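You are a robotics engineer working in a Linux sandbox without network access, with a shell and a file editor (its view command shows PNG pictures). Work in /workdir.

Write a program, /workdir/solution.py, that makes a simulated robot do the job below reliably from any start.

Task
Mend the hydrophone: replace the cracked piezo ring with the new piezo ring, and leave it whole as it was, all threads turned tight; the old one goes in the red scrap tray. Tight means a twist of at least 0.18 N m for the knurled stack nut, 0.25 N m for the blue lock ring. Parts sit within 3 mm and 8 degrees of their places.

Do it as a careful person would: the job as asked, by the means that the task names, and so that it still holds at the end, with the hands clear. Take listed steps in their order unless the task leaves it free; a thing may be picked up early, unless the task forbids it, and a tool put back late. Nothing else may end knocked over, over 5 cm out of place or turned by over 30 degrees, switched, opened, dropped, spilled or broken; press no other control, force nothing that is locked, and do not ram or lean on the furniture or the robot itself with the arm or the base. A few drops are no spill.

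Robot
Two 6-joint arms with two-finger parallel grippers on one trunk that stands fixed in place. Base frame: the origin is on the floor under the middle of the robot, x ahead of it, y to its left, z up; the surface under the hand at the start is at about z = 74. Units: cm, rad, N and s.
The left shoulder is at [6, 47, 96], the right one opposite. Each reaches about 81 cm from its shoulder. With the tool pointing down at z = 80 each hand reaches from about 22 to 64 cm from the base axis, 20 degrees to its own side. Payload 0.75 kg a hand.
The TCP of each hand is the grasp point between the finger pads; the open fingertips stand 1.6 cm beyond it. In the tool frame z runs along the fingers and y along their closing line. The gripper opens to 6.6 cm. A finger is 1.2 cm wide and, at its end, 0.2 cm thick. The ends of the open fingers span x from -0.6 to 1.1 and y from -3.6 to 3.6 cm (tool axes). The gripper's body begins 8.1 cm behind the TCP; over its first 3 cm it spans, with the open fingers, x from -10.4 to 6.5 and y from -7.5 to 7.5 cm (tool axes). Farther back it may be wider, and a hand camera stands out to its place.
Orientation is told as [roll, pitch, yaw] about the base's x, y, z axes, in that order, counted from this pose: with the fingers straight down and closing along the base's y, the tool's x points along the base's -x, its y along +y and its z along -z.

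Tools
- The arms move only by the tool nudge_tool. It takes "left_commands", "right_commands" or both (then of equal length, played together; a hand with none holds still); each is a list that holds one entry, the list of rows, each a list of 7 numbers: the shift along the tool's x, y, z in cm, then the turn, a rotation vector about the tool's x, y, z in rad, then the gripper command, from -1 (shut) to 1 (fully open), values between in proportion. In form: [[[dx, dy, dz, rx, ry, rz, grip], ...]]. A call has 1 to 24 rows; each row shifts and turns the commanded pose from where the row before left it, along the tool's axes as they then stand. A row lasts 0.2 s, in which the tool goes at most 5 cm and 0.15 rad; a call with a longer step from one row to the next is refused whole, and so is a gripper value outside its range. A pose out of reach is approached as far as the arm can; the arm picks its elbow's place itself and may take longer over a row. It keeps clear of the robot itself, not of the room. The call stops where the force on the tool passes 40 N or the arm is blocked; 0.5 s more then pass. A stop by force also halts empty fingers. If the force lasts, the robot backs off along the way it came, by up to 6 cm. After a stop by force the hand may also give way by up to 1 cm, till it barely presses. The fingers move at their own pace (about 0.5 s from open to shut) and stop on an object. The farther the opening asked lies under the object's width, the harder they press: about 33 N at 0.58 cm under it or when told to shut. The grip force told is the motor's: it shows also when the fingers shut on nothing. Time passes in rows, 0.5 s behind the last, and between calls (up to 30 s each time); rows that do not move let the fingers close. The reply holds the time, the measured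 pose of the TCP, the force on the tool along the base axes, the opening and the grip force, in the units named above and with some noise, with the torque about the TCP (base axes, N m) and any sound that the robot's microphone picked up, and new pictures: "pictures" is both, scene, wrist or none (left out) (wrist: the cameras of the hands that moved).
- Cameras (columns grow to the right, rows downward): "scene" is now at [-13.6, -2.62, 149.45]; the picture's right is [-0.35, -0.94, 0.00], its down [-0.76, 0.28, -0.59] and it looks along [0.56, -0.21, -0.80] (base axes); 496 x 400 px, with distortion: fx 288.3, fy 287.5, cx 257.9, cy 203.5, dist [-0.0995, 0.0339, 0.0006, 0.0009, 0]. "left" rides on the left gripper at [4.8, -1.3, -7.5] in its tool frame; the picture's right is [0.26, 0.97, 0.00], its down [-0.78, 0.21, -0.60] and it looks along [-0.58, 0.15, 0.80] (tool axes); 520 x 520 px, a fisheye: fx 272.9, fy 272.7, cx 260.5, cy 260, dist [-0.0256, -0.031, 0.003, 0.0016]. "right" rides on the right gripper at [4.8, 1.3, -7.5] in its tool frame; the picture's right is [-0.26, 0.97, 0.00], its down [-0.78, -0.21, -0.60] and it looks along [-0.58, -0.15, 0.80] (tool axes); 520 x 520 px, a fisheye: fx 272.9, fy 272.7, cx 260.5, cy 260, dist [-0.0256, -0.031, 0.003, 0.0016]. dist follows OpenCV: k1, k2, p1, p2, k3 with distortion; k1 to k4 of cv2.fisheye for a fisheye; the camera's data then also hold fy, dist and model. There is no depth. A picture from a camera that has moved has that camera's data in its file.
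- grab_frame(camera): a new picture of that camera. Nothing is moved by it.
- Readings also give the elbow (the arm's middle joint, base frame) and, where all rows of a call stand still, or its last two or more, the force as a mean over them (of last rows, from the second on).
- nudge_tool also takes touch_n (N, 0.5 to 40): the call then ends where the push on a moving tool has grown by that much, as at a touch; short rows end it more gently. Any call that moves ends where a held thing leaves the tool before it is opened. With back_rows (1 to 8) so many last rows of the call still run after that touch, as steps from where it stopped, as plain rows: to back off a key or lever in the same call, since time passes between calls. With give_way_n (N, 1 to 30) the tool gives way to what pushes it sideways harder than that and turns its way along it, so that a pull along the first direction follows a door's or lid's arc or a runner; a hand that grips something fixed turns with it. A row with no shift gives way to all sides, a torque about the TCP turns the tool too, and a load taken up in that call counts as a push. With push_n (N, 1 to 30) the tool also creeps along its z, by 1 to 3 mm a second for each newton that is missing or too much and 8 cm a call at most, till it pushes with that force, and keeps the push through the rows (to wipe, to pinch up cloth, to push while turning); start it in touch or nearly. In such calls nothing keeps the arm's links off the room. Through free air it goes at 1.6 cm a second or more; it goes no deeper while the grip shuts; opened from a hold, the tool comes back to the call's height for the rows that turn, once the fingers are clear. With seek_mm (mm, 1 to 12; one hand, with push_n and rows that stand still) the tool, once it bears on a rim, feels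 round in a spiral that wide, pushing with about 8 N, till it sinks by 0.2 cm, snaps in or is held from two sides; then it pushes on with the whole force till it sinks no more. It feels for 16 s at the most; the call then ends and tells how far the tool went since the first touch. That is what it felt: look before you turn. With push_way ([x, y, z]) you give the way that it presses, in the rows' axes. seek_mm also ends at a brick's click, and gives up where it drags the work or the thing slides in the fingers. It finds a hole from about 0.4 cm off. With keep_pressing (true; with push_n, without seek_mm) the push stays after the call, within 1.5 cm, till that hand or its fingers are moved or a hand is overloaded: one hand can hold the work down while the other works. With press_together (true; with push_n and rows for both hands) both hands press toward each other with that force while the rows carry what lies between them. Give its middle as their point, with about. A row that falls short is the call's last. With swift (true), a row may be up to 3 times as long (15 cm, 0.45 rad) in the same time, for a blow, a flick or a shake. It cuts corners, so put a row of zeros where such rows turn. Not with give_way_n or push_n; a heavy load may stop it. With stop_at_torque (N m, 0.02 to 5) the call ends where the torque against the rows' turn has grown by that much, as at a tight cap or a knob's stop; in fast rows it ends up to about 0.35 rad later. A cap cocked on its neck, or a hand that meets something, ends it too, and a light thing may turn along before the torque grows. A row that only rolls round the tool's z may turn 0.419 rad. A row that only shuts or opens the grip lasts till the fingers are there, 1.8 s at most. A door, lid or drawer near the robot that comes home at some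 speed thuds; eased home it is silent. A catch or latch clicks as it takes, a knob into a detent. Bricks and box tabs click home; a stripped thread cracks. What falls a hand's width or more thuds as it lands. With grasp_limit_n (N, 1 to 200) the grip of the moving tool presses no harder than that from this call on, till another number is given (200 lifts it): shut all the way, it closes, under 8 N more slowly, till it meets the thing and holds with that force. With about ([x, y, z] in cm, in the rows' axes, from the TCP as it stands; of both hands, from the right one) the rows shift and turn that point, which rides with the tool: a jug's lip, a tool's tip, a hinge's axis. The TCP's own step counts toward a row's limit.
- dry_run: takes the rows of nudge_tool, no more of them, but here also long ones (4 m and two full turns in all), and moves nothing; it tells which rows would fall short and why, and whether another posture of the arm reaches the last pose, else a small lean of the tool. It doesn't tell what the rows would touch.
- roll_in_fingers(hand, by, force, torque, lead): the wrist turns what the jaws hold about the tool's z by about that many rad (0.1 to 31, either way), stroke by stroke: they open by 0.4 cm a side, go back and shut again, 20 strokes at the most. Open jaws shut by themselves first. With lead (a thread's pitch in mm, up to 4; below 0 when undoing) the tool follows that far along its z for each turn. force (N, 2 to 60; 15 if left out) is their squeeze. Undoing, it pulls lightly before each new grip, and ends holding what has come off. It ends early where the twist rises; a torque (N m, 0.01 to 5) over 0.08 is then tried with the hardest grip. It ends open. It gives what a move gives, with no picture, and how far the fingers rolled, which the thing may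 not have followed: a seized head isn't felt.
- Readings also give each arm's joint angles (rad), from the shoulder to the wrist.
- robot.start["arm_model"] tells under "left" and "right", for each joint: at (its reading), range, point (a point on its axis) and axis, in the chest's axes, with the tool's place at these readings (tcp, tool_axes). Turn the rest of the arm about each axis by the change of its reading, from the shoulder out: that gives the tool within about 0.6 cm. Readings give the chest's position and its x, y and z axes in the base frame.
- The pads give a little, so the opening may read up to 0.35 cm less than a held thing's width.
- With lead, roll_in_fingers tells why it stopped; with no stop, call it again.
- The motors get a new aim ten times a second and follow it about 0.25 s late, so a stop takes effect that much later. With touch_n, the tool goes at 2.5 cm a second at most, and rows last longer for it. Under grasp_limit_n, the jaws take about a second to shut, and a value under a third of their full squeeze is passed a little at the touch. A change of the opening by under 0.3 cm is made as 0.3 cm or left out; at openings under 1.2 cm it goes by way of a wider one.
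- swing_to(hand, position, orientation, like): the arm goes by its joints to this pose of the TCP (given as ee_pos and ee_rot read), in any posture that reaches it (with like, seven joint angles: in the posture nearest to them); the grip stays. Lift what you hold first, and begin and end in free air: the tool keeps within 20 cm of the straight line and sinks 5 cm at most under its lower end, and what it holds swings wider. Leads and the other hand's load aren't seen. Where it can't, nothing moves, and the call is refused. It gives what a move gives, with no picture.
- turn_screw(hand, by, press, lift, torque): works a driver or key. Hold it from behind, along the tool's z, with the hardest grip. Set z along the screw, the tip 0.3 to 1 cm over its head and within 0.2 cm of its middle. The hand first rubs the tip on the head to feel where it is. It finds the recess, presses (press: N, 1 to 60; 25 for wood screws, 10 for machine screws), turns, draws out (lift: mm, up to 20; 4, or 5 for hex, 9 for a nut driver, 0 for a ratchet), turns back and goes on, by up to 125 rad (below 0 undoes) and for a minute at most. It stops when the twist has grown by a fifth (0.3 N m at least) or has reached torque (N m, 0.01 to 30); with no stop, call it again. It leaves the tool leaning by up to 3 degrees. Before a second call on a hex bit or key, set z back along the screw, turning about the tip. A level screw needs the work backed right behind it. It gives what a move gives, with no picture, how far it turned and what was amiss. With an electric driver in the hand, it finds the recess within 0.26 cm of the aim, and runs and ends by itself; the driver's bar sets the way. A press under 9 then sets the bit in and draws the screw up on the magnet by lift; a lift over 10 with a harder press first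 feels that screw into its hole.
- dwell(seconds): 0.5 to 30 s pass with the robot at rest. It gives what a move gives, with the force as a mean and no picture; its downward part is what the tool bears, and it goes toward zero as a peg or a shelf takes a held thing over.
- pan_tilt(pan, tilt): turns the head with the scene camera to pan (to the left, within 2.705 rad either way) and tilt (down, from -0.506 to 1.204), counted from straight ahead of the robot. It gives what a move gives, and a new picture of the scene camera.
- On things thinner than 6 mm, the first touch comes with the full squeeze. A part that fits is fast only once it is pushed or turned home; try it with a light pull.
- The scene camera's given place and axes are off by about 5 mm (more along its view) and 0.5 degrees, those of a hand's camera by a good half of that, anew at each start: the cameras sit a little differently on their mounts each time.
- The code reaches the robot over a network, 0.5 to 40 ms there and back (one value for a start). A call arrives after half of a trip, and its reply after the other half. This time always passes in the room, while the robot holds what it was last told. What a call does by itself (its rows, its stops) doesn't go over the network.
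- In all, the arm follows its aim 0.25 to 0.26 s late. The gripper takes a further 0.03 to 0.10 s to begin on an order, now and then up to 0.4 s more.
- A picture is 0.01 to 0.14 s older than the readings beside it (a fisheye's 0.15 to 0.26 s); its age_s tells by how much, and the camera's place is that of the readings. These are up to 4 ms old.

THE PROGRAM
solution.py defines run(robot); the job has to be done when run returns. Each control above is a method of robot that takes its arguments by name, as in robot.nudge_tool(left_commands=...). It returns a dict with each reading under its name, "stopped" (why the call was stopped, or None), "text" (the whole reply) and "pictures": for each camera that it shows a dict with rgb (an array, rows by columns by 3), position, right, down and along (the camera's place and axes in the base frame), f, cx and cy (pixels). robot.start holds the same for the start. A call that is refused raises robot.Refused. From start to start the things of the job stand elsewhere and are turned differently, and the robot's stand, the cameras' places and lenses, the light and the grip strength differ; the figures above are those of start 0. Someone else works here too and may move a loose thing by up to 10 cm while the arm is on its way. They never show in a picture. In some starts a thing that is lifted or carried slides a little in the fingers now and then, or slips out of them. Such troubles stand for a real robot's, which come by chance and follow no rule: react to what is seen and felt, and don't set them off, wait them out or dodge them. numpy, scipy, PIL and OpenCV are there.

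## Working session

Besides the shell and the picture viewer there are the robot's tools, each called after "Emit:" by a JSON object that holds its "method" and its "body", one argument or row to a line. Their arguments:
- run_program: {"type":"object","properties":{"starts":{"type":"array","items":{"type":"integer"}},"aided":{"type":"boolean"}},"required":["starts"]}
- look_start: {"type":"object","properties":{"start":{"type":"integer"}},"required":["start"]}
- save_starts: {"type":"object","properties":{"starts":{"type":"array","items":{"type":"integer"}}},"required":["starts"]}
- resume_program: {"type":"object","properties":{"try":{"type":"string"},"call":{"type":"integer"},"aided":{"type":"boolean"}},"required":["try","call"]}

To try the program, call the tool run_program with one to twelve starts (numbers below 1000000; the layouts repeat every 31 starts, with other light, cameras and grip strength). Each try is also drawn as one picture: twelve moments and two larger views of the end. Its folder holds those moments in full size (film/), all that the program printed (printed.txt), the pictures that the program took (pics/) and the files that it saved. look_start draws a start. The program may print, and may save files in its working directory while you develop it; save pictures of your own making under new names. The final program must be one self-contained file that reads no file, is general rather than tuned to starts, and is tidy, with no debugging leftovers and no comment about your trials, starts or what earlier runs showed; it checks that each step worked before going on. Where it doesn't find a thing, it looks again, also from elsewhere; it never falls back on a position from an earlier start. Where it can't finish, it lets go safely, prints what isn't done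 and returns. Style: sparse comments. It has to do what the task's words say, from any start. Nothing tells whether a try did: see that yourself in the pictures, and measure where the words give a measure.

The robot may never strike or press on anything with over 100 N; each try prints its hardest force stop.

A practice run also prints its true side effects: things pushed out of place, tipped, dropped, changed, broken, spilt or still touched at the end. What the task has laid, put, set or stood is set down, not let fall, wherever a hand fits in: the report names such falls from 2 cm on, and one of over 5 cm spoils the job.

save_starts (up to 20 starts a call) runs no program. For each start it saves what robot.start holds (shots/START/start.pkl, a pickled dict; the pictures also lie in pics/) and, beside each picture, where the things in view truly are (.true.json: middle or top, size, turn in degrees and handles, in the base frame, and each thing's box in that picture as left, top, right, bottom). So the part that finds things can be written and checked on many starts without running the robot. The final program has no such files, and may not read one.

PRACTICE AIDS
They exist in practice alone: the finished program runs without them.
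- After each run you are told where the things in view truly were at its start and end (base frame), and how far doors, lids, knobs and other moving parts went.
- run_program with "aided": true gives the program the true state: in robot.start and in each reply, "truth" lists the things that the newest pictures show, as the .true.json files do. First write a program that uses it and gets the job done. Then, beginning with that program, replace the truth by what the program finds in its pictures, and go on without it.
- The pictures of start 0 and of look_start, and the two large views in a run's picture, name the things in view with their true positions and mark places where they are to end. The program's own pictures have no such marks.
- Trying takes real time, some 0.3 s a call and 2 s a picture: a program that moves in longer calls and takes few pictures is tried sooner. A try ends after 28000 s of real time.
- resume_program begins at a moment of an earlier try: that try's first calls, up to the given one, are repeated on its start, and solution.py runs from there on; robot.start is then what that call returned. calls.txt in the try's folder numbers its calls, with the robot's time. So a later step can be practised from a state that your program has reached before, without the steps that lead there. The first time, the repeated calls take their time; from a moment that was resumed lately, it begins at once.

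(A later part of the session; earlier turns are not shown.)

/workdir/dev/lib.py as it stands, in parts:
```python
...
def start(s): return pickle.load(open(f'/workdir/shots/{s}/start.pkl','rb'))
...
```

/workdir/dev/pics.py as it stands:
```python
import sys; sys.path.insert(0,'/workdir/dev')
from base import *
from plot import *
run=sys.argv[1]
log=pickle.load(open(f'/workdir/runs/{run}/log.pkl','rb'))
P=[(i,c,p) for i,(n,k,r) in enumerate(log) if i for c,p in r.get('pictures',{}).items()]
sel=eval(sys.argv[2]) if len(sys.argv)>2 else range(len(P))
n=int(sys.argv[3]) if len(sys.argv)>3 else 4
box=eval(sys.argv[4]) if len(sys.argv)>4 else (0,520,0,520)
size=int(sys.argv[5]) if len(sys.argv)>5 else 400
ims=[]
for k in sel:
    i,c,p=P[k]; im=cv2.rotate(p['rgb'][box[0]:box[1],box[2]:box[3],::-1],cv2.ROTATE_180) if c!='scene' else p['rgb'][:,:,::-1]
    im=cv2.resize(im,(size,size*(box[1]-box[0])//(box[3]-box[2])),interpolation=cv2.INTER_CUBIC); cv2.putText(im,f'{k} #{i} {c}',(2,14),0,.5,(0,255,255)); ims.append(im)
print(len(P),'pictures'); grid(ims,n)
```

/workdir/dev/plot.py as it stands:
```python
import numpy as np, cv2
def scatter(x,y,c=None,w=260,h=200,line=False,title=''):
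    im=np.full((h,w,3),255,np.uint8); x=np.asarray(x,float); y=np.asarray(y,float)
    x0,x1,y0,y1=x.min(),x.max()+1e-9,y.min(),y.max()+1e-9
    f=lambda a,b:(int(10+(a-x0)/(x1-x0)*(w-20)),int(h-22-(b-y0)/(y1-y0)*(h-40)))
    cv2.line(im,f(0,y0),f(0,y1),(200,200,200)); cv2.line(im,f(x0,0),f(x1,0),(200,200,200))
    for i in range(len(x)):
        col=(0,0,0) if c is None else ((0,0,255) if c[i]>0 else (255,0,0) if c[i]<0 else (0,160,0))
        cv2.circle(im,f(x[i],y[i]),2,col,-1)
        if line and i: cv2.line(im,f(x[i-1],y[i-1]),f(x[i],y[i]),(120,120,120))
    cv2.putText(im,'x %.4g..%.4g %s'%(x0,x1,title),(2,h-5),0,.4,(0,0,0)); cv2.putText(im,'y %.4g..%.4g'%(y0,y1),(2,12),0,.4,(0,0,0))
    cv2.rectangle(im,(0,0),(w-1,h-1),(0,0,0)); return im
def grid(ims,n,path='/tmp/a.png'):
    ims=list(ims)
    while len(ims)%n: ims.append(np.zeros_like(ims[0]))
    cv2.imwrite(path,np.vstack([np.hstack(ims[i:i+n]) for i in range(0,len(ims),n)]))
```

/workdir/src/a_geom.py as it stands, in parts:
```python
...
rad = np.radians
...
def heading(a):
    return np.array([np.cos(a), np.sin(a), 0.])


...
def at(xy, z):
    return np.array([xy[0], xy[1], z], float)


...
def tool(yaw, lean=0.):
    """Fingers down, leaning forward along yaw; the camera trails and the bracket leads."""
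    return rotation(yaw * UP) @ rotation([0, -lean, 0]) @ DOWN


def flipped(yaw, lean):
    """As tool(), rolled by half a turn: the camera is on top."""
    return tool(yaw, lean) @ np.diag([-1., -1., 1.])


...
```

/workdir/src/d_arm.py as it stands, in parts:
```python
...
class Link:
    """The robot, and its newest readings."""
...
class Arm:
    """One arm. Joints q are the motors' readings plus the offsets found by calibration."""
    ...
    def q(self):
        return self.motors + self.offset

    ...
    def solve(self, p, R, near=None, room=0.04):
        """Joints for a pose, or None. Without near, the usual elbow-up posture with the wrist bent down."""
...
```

View /tmp/a.png

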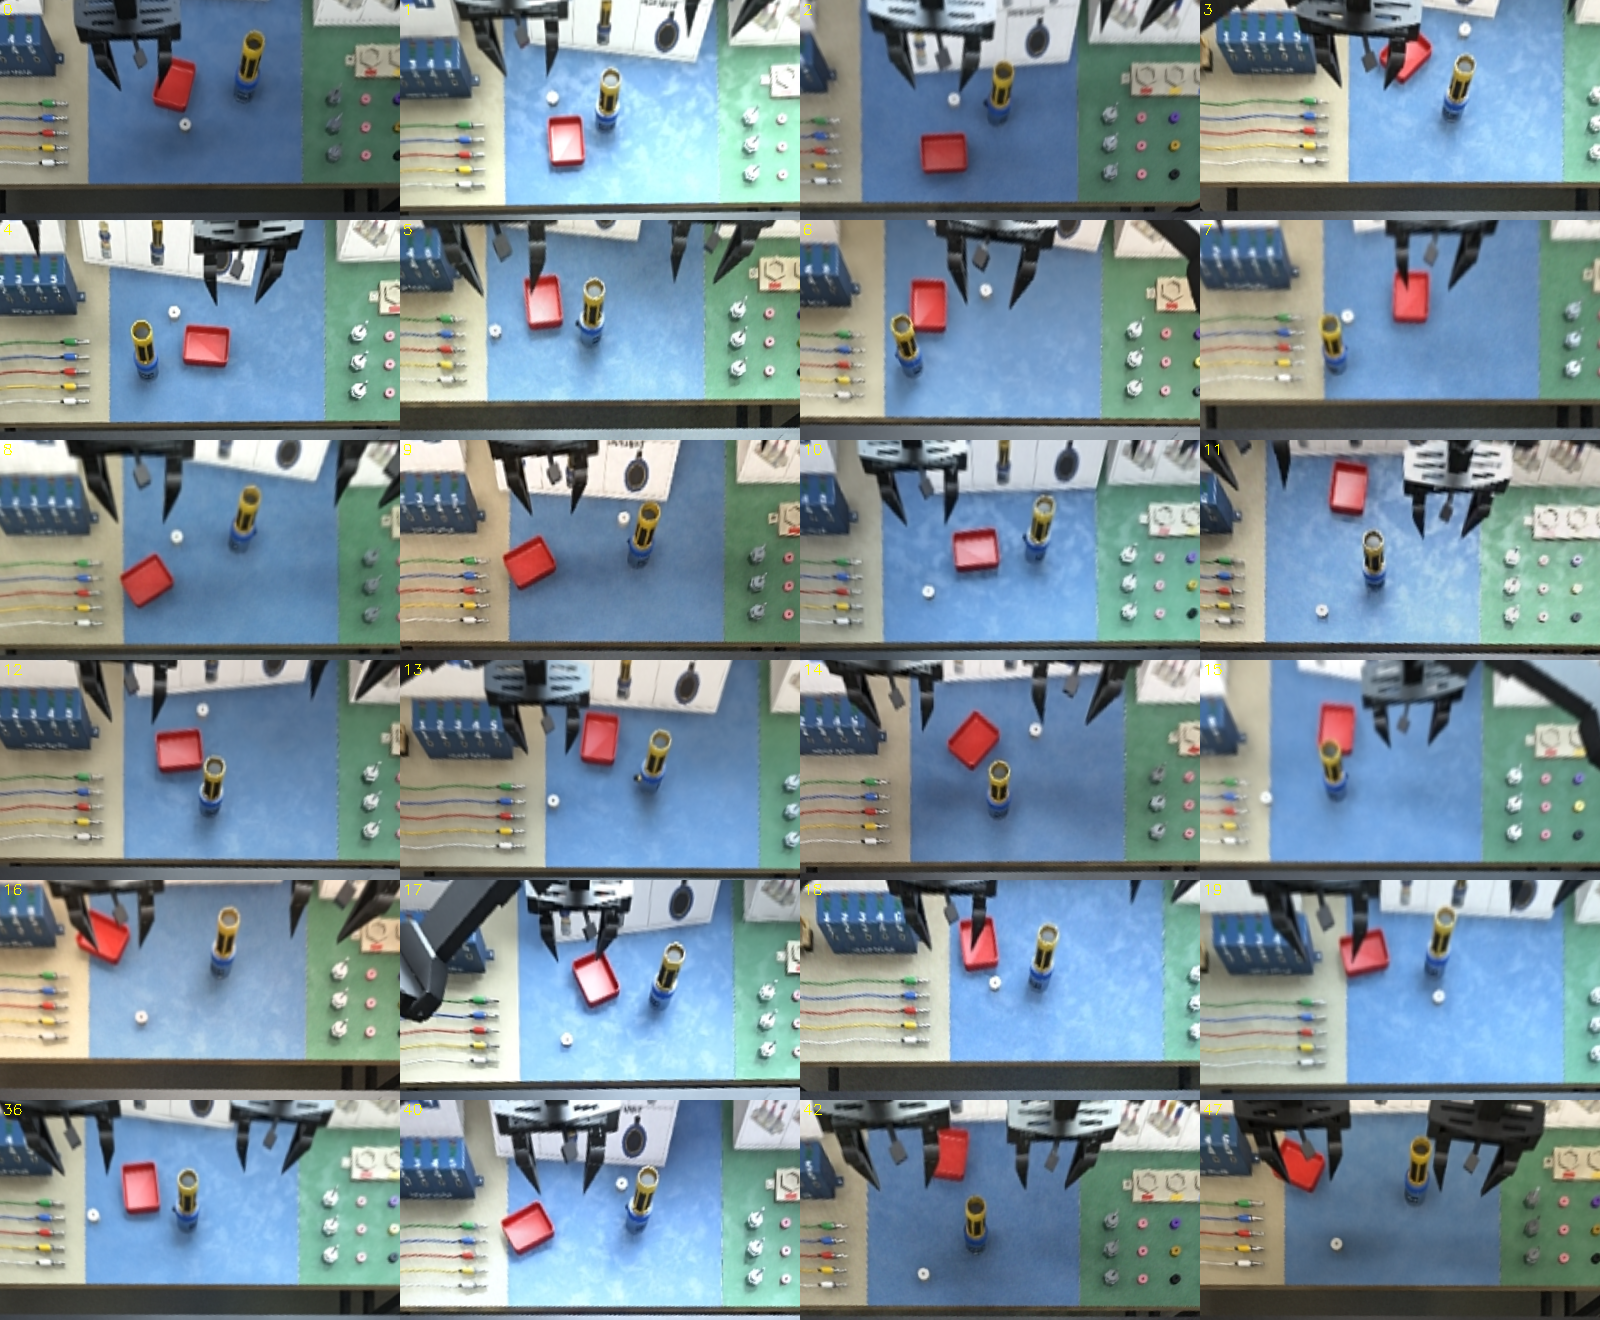

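```bash
cd /workdir; cat > dev/an18.py <<'E'
from lib import *
Q=[]
for s in list(range(20))+list(range(31,51)):
    S=start(s)
    for c in ('left','right'): Q.append(np.r_[np.array(S[c+'_joint angles'])[[0,1,3,4,5,6]],S[c+'_ee_pos'][0],abs(S[c+'_ee_pos'][1]),S[c+'_ee_pos'][2]])
print(np.min(Q,0),np.max(Q,0))
class Rb: start=start(1)
l=Link(Rb); a=Arm(l,'right')
for lean in (0,10,20,30,35,40):
    o=[]
    for z in (74.6,78.5,84.4,88,92,96):
        R=tool(.7,rad(lean)); d=[d for d in np.arange(30,80,.5) if a.solve(at(a.kin.shoulder+d*heading(.7),z)-R@[.37,0,1.6],R,room=.08) is not None]; o.append(max(d))
    print(lean,o)
a=Arm(l,'left')
for off in (0,20,25,30,40,50):
    o=[]
    for d in (45,50,55,60,64,67,69,70,71,72,73):
        R=flipped(-1+rad(off),rad(44)); c=a.kin.shoulder+d*heading(-1); q=a.solve(at(c-3.2*heading(-1+rad(off)),75.2)-R@[.37,0,1.6],R,room=.03); o.append('%d:'%d+('-' if q is None else '%.2f/%.2f/%.1f'%(q[1],q[4],q[5])))
    print(off,*o)
E
python3 dev/an18.py; python3 dev/pics.py 029_start1 "[1,2,3]" 3 "(100,380,120,400)" 600
```

```text
[ 0.159 -0.113  0.332 -0.002  1.4    0.155 26.6    0.24  97.55 ] [  1.126   0.944   1.789   0.003   1.904   1.121  45.34   41.26  110.82 ]
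0 [np.float64(58.5), np.float64(59.0), np.float64(59.0), np.float64(58.5), np.float64(57.5), np.float64(56.0)]
10 [np.float64(62.0), np.float64(62.5), np.float64(63.0), np.float64(62.0), np.float64(61.0), np.float64(60.0)]
20 [np.float64(65.5), np.float64(66.0), np.float64(66.5), np.float64(66.0), np.float64(65.0), np.float64(64.0)]
30 [np.float64(68.5), np.float64(69.5), np.float64(70.0), np.float64(69.5), np.float64(69.0), np.float64(68.0)]
35 [np.float64(69.5), np.float64(71.0), np.float64(71.5), np.float64(71.5), np.float64(71.0), np.float64(69.5)]
40 [np.float64(70.5), np.float64(72.0), np.float64(73.0), np.float64(73.0), np.float64(72.5), np.float64(71.5)]
0 45:- 50:- 55:- 60:- 64:- 67:- 69:- 70:- 71:- 72:- 73:-
20 45:- 50:- 55:- 60:- 64:0.83/0.34/-1.4 67:0.90/0.36/-1.7 69:0.96/0.39/-1.8 70:0.99/0.41/-1.9 71:1.02/0.43/-2.0 72:1.06/0.45/-2.1 73:1.10/0.49/-2.1
25 45:- 50:- 55:- 60:0.76/0.41/-1.1 64:0.85/0.42/-1.4 67:0.92/0.45/-1.6 69:0.98/0.48/-1.8 70:1.02/0.50/-1.8 71:1.05/0.52/-1.9 72:1.09/0.55/-2.0 73:1.13/0.58/-2.0
30 45:- 50:0.60/0.53/-0.7 55:0.68/0.50/-0.9 60:0.78/0.49/-1.2 64:0.87/0.51/-1.4 67:0.95/0.54/-1.6 69:1.02/0.58/-1.7 70:1.05/0.60/-1.8 71:1.09/0.62/-1.8 72:1.13/0.65/-1.9 73:1.18/0.69/-2.0
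40 45:0.57/0.65/-0.6 50:0.64/0.63/-0.8 55:0.73/0.63/-1.0 60:0.83/0.65/-1.2 64:0.94/0.69/-1.4 67:1.03/0.74/-1.6 69:1.10/0.78/-1.7 70:1.15/0.81/-1.7 71:- 72:- 73:-
50 45:0.62/0.75/-0.7 50:0.69/0.76/-0.9 55:0.79/0.78/-1.1 60:0.91/0.83/-1.3 64:1.02/0.89/-1.4 67:1.14/0.96/-1.6 69:- 70:- 71:- 72:- 73:-
4 pictures
```

View /tmp/a.png

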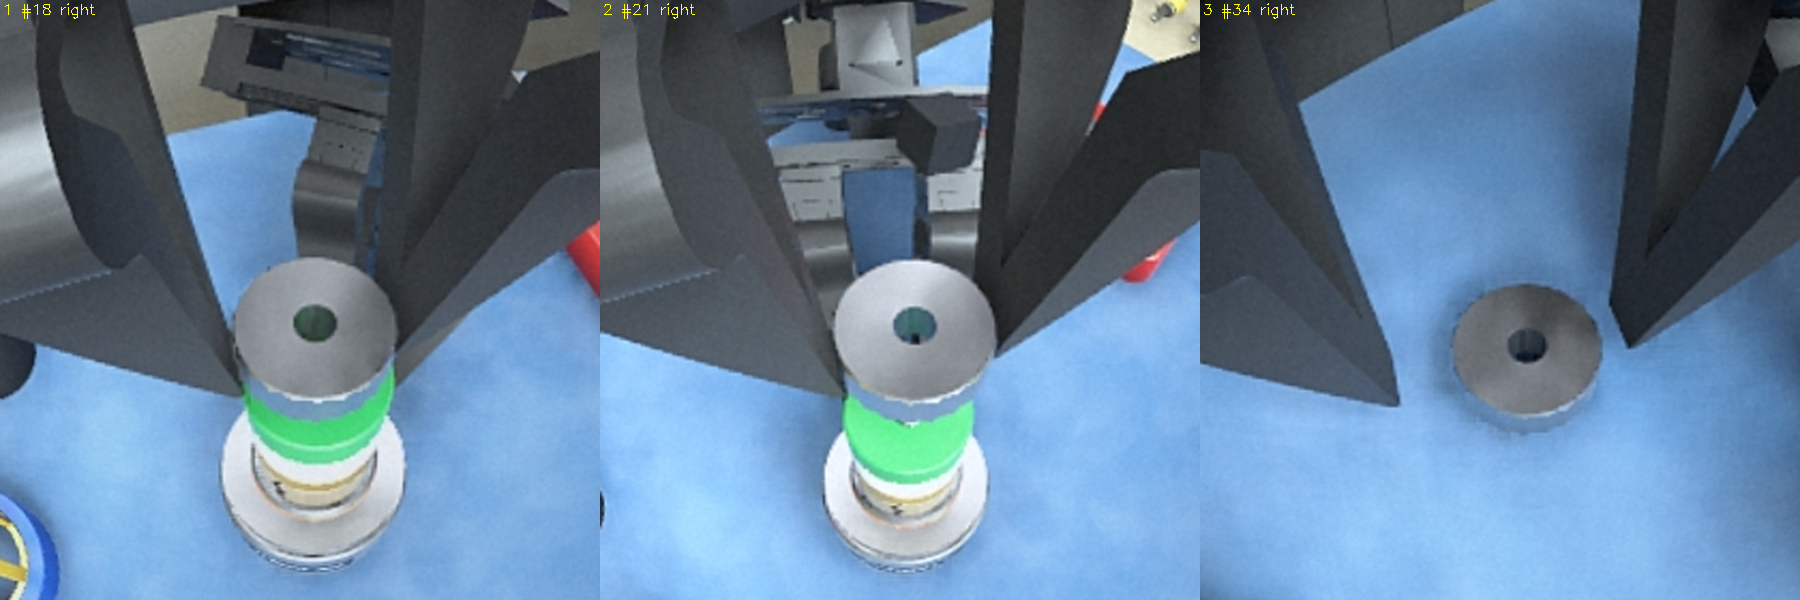

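```bash
cd /workdir; ls; ls src dev; wc -l src/*.py dev/*.py
```

```text
dev
pics
runs
shots
solution.py
src
start0
dev:
an1.py
an10.py
an11.py
an12.py
an13.py
an14.py
an15.py
an16.py
an17.py
an18.py
an2.py
an3.py
an4.py
an5.py
an6.py
an7.py
an8.py
an9.py
ba.py
base.py
d.sh
e1.py
e10.py
e11.py
e12.py
e13.py
e14.py
e15.py
e16.py
e17.py
e18.py
e2.py
e3.py
e4.py
e5.py
e6.py
e7.py
e8.py
e9.py
f1.py
f2.py
f3.py
f4.py
f5.py
hack.py
lay.py
lg.py
lib.py
pics.py
plot.py
wrap.py

src:
a_geom.py
b_view.py
c_shape.py
d_arm.py
e_calib.py
  112 src/a_geom.py
  101 src/b_view.py
  114 src/c_shape.py
  166 src/d_arm.py
   56 src/e_calib.py
   28 dev/an1.py
   45 dev/an10.py
    7 dev/an11.py
   13 dev/an12.py
   52 dev/an13.py
   65 dev/an14.py
   10 dev/an15.py
   18 dev/an16.py
    6 dev/an17.py
   19 dev/an18.py
   10 dev/an2.py
   38 dev/an3.py
   19 dev/an4.py
   37 dev/an5.py
   24 dev/an6.py
   23 dev/an7.py
   18 dev/an8.py
    7 dev/an9.py
   80 dev/ba.py
  112 dev/base.py
   19 dev/e1.py
   14 dev/e10.py
   12 dev/e11.py
   17 dev/e12.py
   13 dev/e13.py
   15 dev/e14.py
   13 dev/e15.py
   18 dev/e16.py
   15 dev/e17.py
   37 dev/e18.py
   21 dev/e2.py
   12 dev/e3.py
   10 dev/e4.py
   12 dev/e5.py
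   19 dev/e6.py
   19 dev/e7.py
   12 dev/e8.py
   10 dev/e9.py
   32 dev/f1.py
   25 dev/f2.py
   16 dev/f3.py
   19 dev/f4.py
   30 dev/f5.py
   61 dev/hack.py
   11 dev/lay.py
   11 dev/lg.py
   30 dev/lib.py
   15 dev/pics.py
   16 dev/plot.py
   45 dev/wrap.py
 1779 total
```

```bash
cd /workdir; cat src/a_geom.py src/b_view.py src/c_shape.py
```

```text
"""Replace the cracked piezo ring of the hydrophone. Lengths in cm, angles in rad."""
from collections import namedtuple
from copy import copy

import cv2
import numpy as np
from scipy.optimize import least_squares
from scipy.spatial.transform import Rotation

TABLE = 74.0
TIP = 1.6
UP = np.array([0., 0., 1.])
DOWN = np.diag([-1., 1., -1.])
norm = np.linalg.norm
rad = np.radians


class Trouble(Exception):
    """A step could not be finished."""


def unit(v):
    return v / norm(v, axis=-1, keepdims=True)


def wrap(a):
    return (a + np.pi) % (2 * np.pi) - np.pi


def rotation(v):
    return cv2.Rodrigues(np.asarray(v, float))[0]


def rotvec(R):
    return Rotation.from_matrix(R).as_rotvec()


def heading(a):
    return np.array([np.cos(a), np.sin(a), 0.])


def bearing(v):
    return np.arctan2(v[1], v[0])


def at(xy, z):
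    return np.array([xy[0], xy[1], z], float)


def gap(a, b):
    return np.hypot(a[0] - b[0], a[1] - b[1])


def tool(yaw, lean=0.):
    """Fingers down, leaning forward along yaw; the camera trails and the bracket leads."""
    return rotation(yaw * UP) @ rotation([0, -lean, 0]) @ DOWN


def flipped(yaw, lean):
    """As tool(), rolled by half a turn: the camera is on top."""
    return tool(yaw, lean) @ np.diag([-1., -1., 1.])


def upright(axis):
    """The least rotation that takes the vertical to axis."""
    return rotation(np.cross(UP, axis) / np.sinc(np.arccos(np.clip(axis[2], -1, 1)) / np.pi))


class Kinematics:
    def __init__(self, start, side):
        model = start['arm_model'][side]
        self.used = [i for i, a in enumerate(model['axis']) if norm(a) > 0.5]
        axes, origin = np.array(start['chest axes'], float).T, np.array(start['chest position'], float)
        self.zero = np.array(model['at'])[self.used]
        self.range = np.array(model['range'])[self.used]
        self.points = np.array(model['point'])[self.used] @ axes.T + origin
        self.axes = unit(np.array(model['axis'])[self.used] @ axes.T)
        self.tcp = axes @ np.array(model['tcp']) + origin
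        self.frame = Rotation.from_matrix(axes @ np.array(model['tool_axes']).T).as_matrix()
        self.shoulder = self.points[1]

    def forward(self, q, jacobian=False):
        R, t, axes, points = np.eye(3), np.zeros(3), [], []
        for axis, point, angle in zip(self.axes, self.points, q - self.zero):
            axes.append(R @ axis)
            points.append(R @ point + t)
            Q = rotation(axis * angle)
            t, R = R @ (point - Q @ point) + t, R @ Q
        p = R @ self.tcp + t
        if not jacobian:
            return p, R @ self.frame
        axes = np.array(axes)
        return p, R @ self.frame, np.vstack([np.cross(axes, p - np.array(points)).T, axes.T])

    def inverse(self, p, R, q):
        """Joints for a pose near q, and the error that is left."""
        weight = np.array([1, 1, 1, 30, 30, 30.])
        q = np.array(q, float)
        for _ in range(40):
            p0, R0, J = self.forward(q, True)
            e = np.r_[p - p0, rotvec(R @ R0.T)] * weight
            if norm(e) < 1e-3:
                break
            J = J * weight[:, None]
            step = np.linalg.solve(J.T @ J + 0.05 * np.eye(6), J.T @ e)
            q = q + step * min(1, 0.3 / np.abs(step).max())
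        return q, norm(e)

    def room(self, q):
        return min((q - self.range[:, 0]).min(), (self.range[:, 1] - q).min())


class View:
    """A picture with its lens and its pose in the base frame."""

    def __init__(self, picture):
        self.rgb = picture['rgb']
        self.image = cv2.GaussianBlur(self.rgb.astype(np.float32), (0, 0), 0.7)
        self.p = np.array(picture['position'], float)
        axes = np.array([picture['right'], picture['down'], picture['along']], float).T
        self.R = Rotation.from_matrix(axes).as_matrix()
        self.f = np.array([picture['f'], picture.get('fy', picture['f'])])
        self.c = np.array([picture['cx'], picture['cy']])
        self.k = np.array(picture['dist'], float)
        self.fisheye = picture.get('model') == 'fisheye'
        self.hand = None

    def pixels(self, X):
        k = self.k
        if self.fisheye:
            r = np.hypot(X[..., 0], X[..., 1]) + 1e-12
            t = np.arctan2(r, X[..., 2])
            s = np.minimum(t * t, 1.5)
            d = t * (1 + s * (k[0] + s * (k[1] + s * (k[2] + s * k[3]))))
            return X[..., :2] * (d / r)[..., None] * self.f + self.c
        depth = np.maximum(X[..., 2], 1e-3)
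        x, y = X[..., 0] / depth, X[..., 1] / depth
        s = np.minimum(x * x + y * y, 2.)
        g = 1 + s * (k[0] + s * (k[1] + s * k[4]))
        return np.stack([x * g + 2 * k[2] * x * y + k[3] * (s + 2 * x * x),
                         y * g + k[2] * (s + 2 * y * y) + 2 * k[3] * x * y], -1) * self.f + self.c

    def project(self, X):
        return self.pixels((np.asarray(X, float) - self.p) @ self.R)

    def sample(self, image, uv):
        uv = np.asarray(uv, np.float32)
        flat = uv.reshape(-1, 2)
        n = len(flat)
        flat = np.vstack([flat, np.zeros((-n % 256 + 256, 2), np.float32)]).reshape(-1, 256, 2)
        out = cv2.remap(image, flat, None, cv2.INTER_LINEAR, borderMode=cv2.BORDER_REPLICATE)
        return out.reshape(-1, *image.shape[2:])[:n].reshape(*uv.shape[:-1], *image.shape[2:])

    def sees(self, X, margin=0.12):
        """Which points lie in the picture and clear of the camera's own fingers."""
        uv = self.project(X)
        size = np.array(self.rgb.shape[1::-1])
        seen = ((uv > 3) & (uv < size - 4)).all(-1)
        if self.fisheye:
            seen &= norm(uv - self.c, axis=-1) < 0.52 * size[0]
        if self.hand is None:
            return seen
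        p, R, width = self.hand
        eye, local = (self.p - p) @ R, (X - p) @ R
        for side in (-1, 1):
            corners = np.array([[x + margin * sx, side * (width / 2 + y + margin * sy), z + margin]
                                for x, y, z in FINGER_HULL for sx in (-1, 1) for sy in (-1, 1)])
            mask = np.zeros(self.rgb.shape[:2], np.uint8)
            cv2.fillConvexPoly(mask, cv2.convexHull(self.project(corners @ R.T + p).astype(np.int32)), 1)
            beyond = np.maximum(side * local[..., 1], side * eye[1]) > width / 2 - margin
            seen &= ~(beyond & (self.sample(mask, uv) > 0))
        return seen

    def normals(self, X, tangents):
        uv = self.project(X)
        t = unit(self.project(X + 0.01 * tangents) - uv)
        return uv, np.stack([t[:, 1], -t[:, 0]], -1)

    def edges(self, uv, normal, reach, colour=None):
        """Offset and strength of the best edge along each normal; colour asks for one kind of step."""
        t = np.arange(-reach - 1, reach + 1.01, 0.5)
        line = uv[:, None] + t[None, :, None] * normal[:, None]
        along = np.stack([-normal[:, 1], normal[:, 0]], -1)[:, None]
        profile = sum(self.sample(self.image, line + s * along) for s in (-1, 0, 1)) / 3
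        step = profile[:, 2:] - profile[:, :-2]
        g = norm(step, axis=-1) if colour is None else step @ colour
        t = t[2:-2]
        a, b, c = g[:, :-2], g[:, 1:-1], g[:, 2:]
        merit = np.where((b >= a) & (b >= c) & (b > 0), np.sqrt(np.abs(b)) / (1 + (t / reach) ** 2), 0)
        i, k = np.arange(len(uv)), merit.argmax(1)
        a, b, c = a[i, k], b[i, k], c[i, k]
        fine = np.clip(0.5 * (a - c) / np.minimum(a - 2 * b + c, -1e-6), -1, 1)
        return t[k] + 0.5 * fine, np.where(merit[i, k] > 0, b, 0)



    def rays(self, uv):
        m = (np.asarray(uv, float) - self.c) / self.f
        X = np.concatenate([m, np.ones_like(m[..., :1])], -1)
        if self.fisheye:
            d = np.hypot(m[..., 0], m[..., 1]) + 1e-12
            t = d
            for _ in range(10):
                t = np.minimum(d / np.polyval([*self.k[::-1], 1], np.minimum(t * t, 1.5)), 1.5)
            X[..., :2] *= (np.tan(t) / d)[..., None]
        else:
            for _ in range(10):
                X[..., :2] += m - (self.pixels(X) - self.c) / self.f
        return unit(X) @ self.R.T

    def on_level(self, uv, z):
        ray = self.rays(uv)
        return self.p + ray * ((z - self.p[2]) / np.minimum(ray[..., 2], -1e-3))[..., None]
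# A turned shape, heights from its foot: solids and sides as (radius, bottom, top), rims as (radius, height).
Shape = namedtuple('Shape', 'solids rims sides top')
Fit = namedtuple('Fit', 'foot axis score')

FINGER_HULL = [(1.05, 0, TIP), (-0.1, 0, TIP), (1.05, 0.25, TIP), (2.6, 0, -4.4), (2.6, 1.8, -4.4),
               (-1.5, 0, -6.5), (-1.5, 2.5, -6.5)]
FINGER_HULL += [(3.5, 0.1, -5.2), (3.5, 3.5, -5.2), (3.0, 0.1, -6.8), (3.0, 3.5, -6.8)]


def outline(shape, foot, axis, view):
    """Points and tangents of the edges that the view can see, in the shape's own frame."""
    Q = upright(axis)
    eye = (view.p - foot) @ Q
    points, tangents = [], []
    for r, z in shape.rims:
        a = np.linspace(0, 2 * np.pi, int(14 + 18 * r), endpoint=False)
        points.append(np.c_[r * np.cos(a), r * np.sin(a), np.full(len(a), z)])
        tangents.append(np.c_[-np.sin(a), np.cos(a), 0 * a])
    for r, z0, z1 in shape.sides:
        if gap(eye, (0, 0)) > 1.1 * r:
            z = np.linspace(z0, z1, int(4 + 3 * (z1 - z0)))[1:-1]
            for s in (-1, 1):
                a = bearing(eye) + s * np.arccos(r / gap(eye, (0, 0)))
                points.append(r * heading(a) + z[:, None] * UP)
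                tangents.append(np.tile(s * UP, (len(z), 1)))
    points, tangents = np.vstack(points), np.vstack(tangents)
    seen = view.sees(points @ Q.T + foot)
    ray = eye - points
    rise = np.where(np.abs(ray[:, 2]) < 1e-6, 1e-6, ray[:, 2])
    nearest = -(points[:, :2] * ray[:, :2]).sum(1) / ((ray[:, :2] ** 2).sum(1) + 1e-9)
    for r, z0, z1 in shape.solids:
        ends = (np.array([[z0 + 0.02], [z1 - 0.02]]) - points[:, 2]) / rise
        enter, leave = np.maximum(ends.min(0), 0), np.minimum(ends.max(0), 1)
        closest = points[:, :2] + np.clip(nearest, enter, leave)[:, None] * ray[:, :2]
        seen &= (leave <= enter) | (norm(closest, axis=1) > r - 0.01)
    return points[seen], tangents[seen]


def edge_scores(view, candidates, normal, blur):
    """For each candidate set of points, how well it lies on edges of the right direction."""
    smooth = cv2.GaussianBlur(view.image, (0, 0), blur)
    gx, gy = cv2.Sobel(smooth, cv2.CV_32F, 1, 0, scale=0.125), cv2.Sobel(smooth, cv2.CV_32F, 0, 1, scale=0.125)
    J = view.sample(np.dstack([(gx * gx).sum(2), (gx * gy).sum(2), (gy * gy).sum(2)]), view.project(candidates))
    nx, ny = normal.T
    across = np.maximum(J[..., 0] * nx * nx + 2 * J[..., 1] * nx * ny + J[..., 2] * ny * ny, 0)
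    total = J[..., 0] + J[..., 2] + 1e-6
    return ((across / total) ** 4 * np.sqrt(total) / (np.sqrt(total) + 8 / blur)).mean(-1)


def search(view, shape, foot, axis, side, rise=0., tilt=0.):
    """The best pose on a grid: shifted by up to side and rise, then tilted about its top."""
    points, tangents = outline(shape, foot, axis, view)
    if len(points) < 12:
        return foot, axis
    Q = upright(axis)
    top = foot + shape.top * axis
    X = points @ Q.T + foot
    normal = view.normals(X, tangents @ Q.T)[1]
    high = points[:, 2] > shape.top - 2 if tilt else np.ones(len(X), bool)
    pixel = norm(top - view.p) / view.f[0]
    step = max(1.4 * pixel, side / 24)
    span = np.arange(-np.ceil(side / step), np.ceil(side / step) + 1) * step
    ray = (top - view.p) / max(view.p[2] - top[2], 0.3 * norm(top - view.p))
    shifts = np.array([[x, y, 0] + z * ray for z in np.linspace(-rise, rise, 1 + 2 * int(np.ceil(rise / 0.4)))
                       for x in span for y in span])
    pick = np.flatnonzero(high)[::1 + high.sum() // 90]
    if len(pick):
        score = edge_scores(view, X[pick] + shifts[:, None], normal[pick], 0.6 * step / pixel)
        top = top + shifts[np.argmax(score - 0.04 * (norm(shifts[:, :2], axis=1) / side) ** 2)]
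    if tilt:
        span = np.linspace(-tilt, tilt, 21)
        axes = unit(np.array([axis + [x, y, 0] for x in span for y in span]))
        X = np.array([(points - shape.top * UP) @ upright(a).T + top for a in axes])
        axis = axes[np.argmax(edge_scores(view, X, normal, 1.0))]
    return top - shape.top * axis, axis


def refine(view, shape, foot, axis, spread, tilt):
    """Pull a pose onto the edges; spread (x, y, z) and tilt say how far it may be off."""
    middle = foot + shape.top * axis
    sigma = np.r_[spread, tilt, tilt] + 1e-5
    x, score = np.zeros(5), 0.

    def pose(x):
        a = unit(axis + [x[3], x[4], 0])
        return middle + x[:3] - shape.top * a, a

    for reach in (3.5, 2.5, 2, 1.5):
        f, a = pose(x)
        points, tangents = outline(shape, f, a, view)
        if len(points) < 12:
            return Fit(f, a, 0.)
        Q = upright(a)
        uv, normal = view.normals(points @ Q.T + f, tangents @ Q.T)
        offset, strength = view.edges(uv, normal, reach)
        moved = [pose(x + d) for d in 1e-4 * np.eye(5)]
        J = np.array([((view.project(points @ upright(a).T + f) - uv) * normal).sum(1) for f, a in moved]).T / 1e-4
        step = np.zeros(5)
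        for _ in range(5):
            w = strength ** 2 / (strength ** 2 + 60) / (1 + ((J @ step - offset) / (0.3 * reach)) ** 2)
            step = np.linalg.solve(J.T * w @ J + np.diag(sigma ** -2), J.T @ (w * offset) - x / sigma ** 2)
        x = x + step
        score = np.mean((np.abs(J @ step - offset) < 0.8) & (strength > 5))
    return Fit(*pose(x), score)


def ring_shape(radius, height, hole=0.3):
    return Shape([(radius, 0, height)], [(radius, height), (radius, 0), (hole, height)], [(radius, 0, height)], height)


WHOLE = Shape([(2.6, 0, 4.2), (2.85, 4.2, 5.6), (1.85, 5.6, 11.8), (2.15, 10.9, 12.6)],
              [(2.15, 12.6), (1.95, 12.6), (2.85, 5.6), (2.85, 4.2)], [(2.15, 10.9, 12.6), (2.85, 4.2, 5.6)], 12.6)
```

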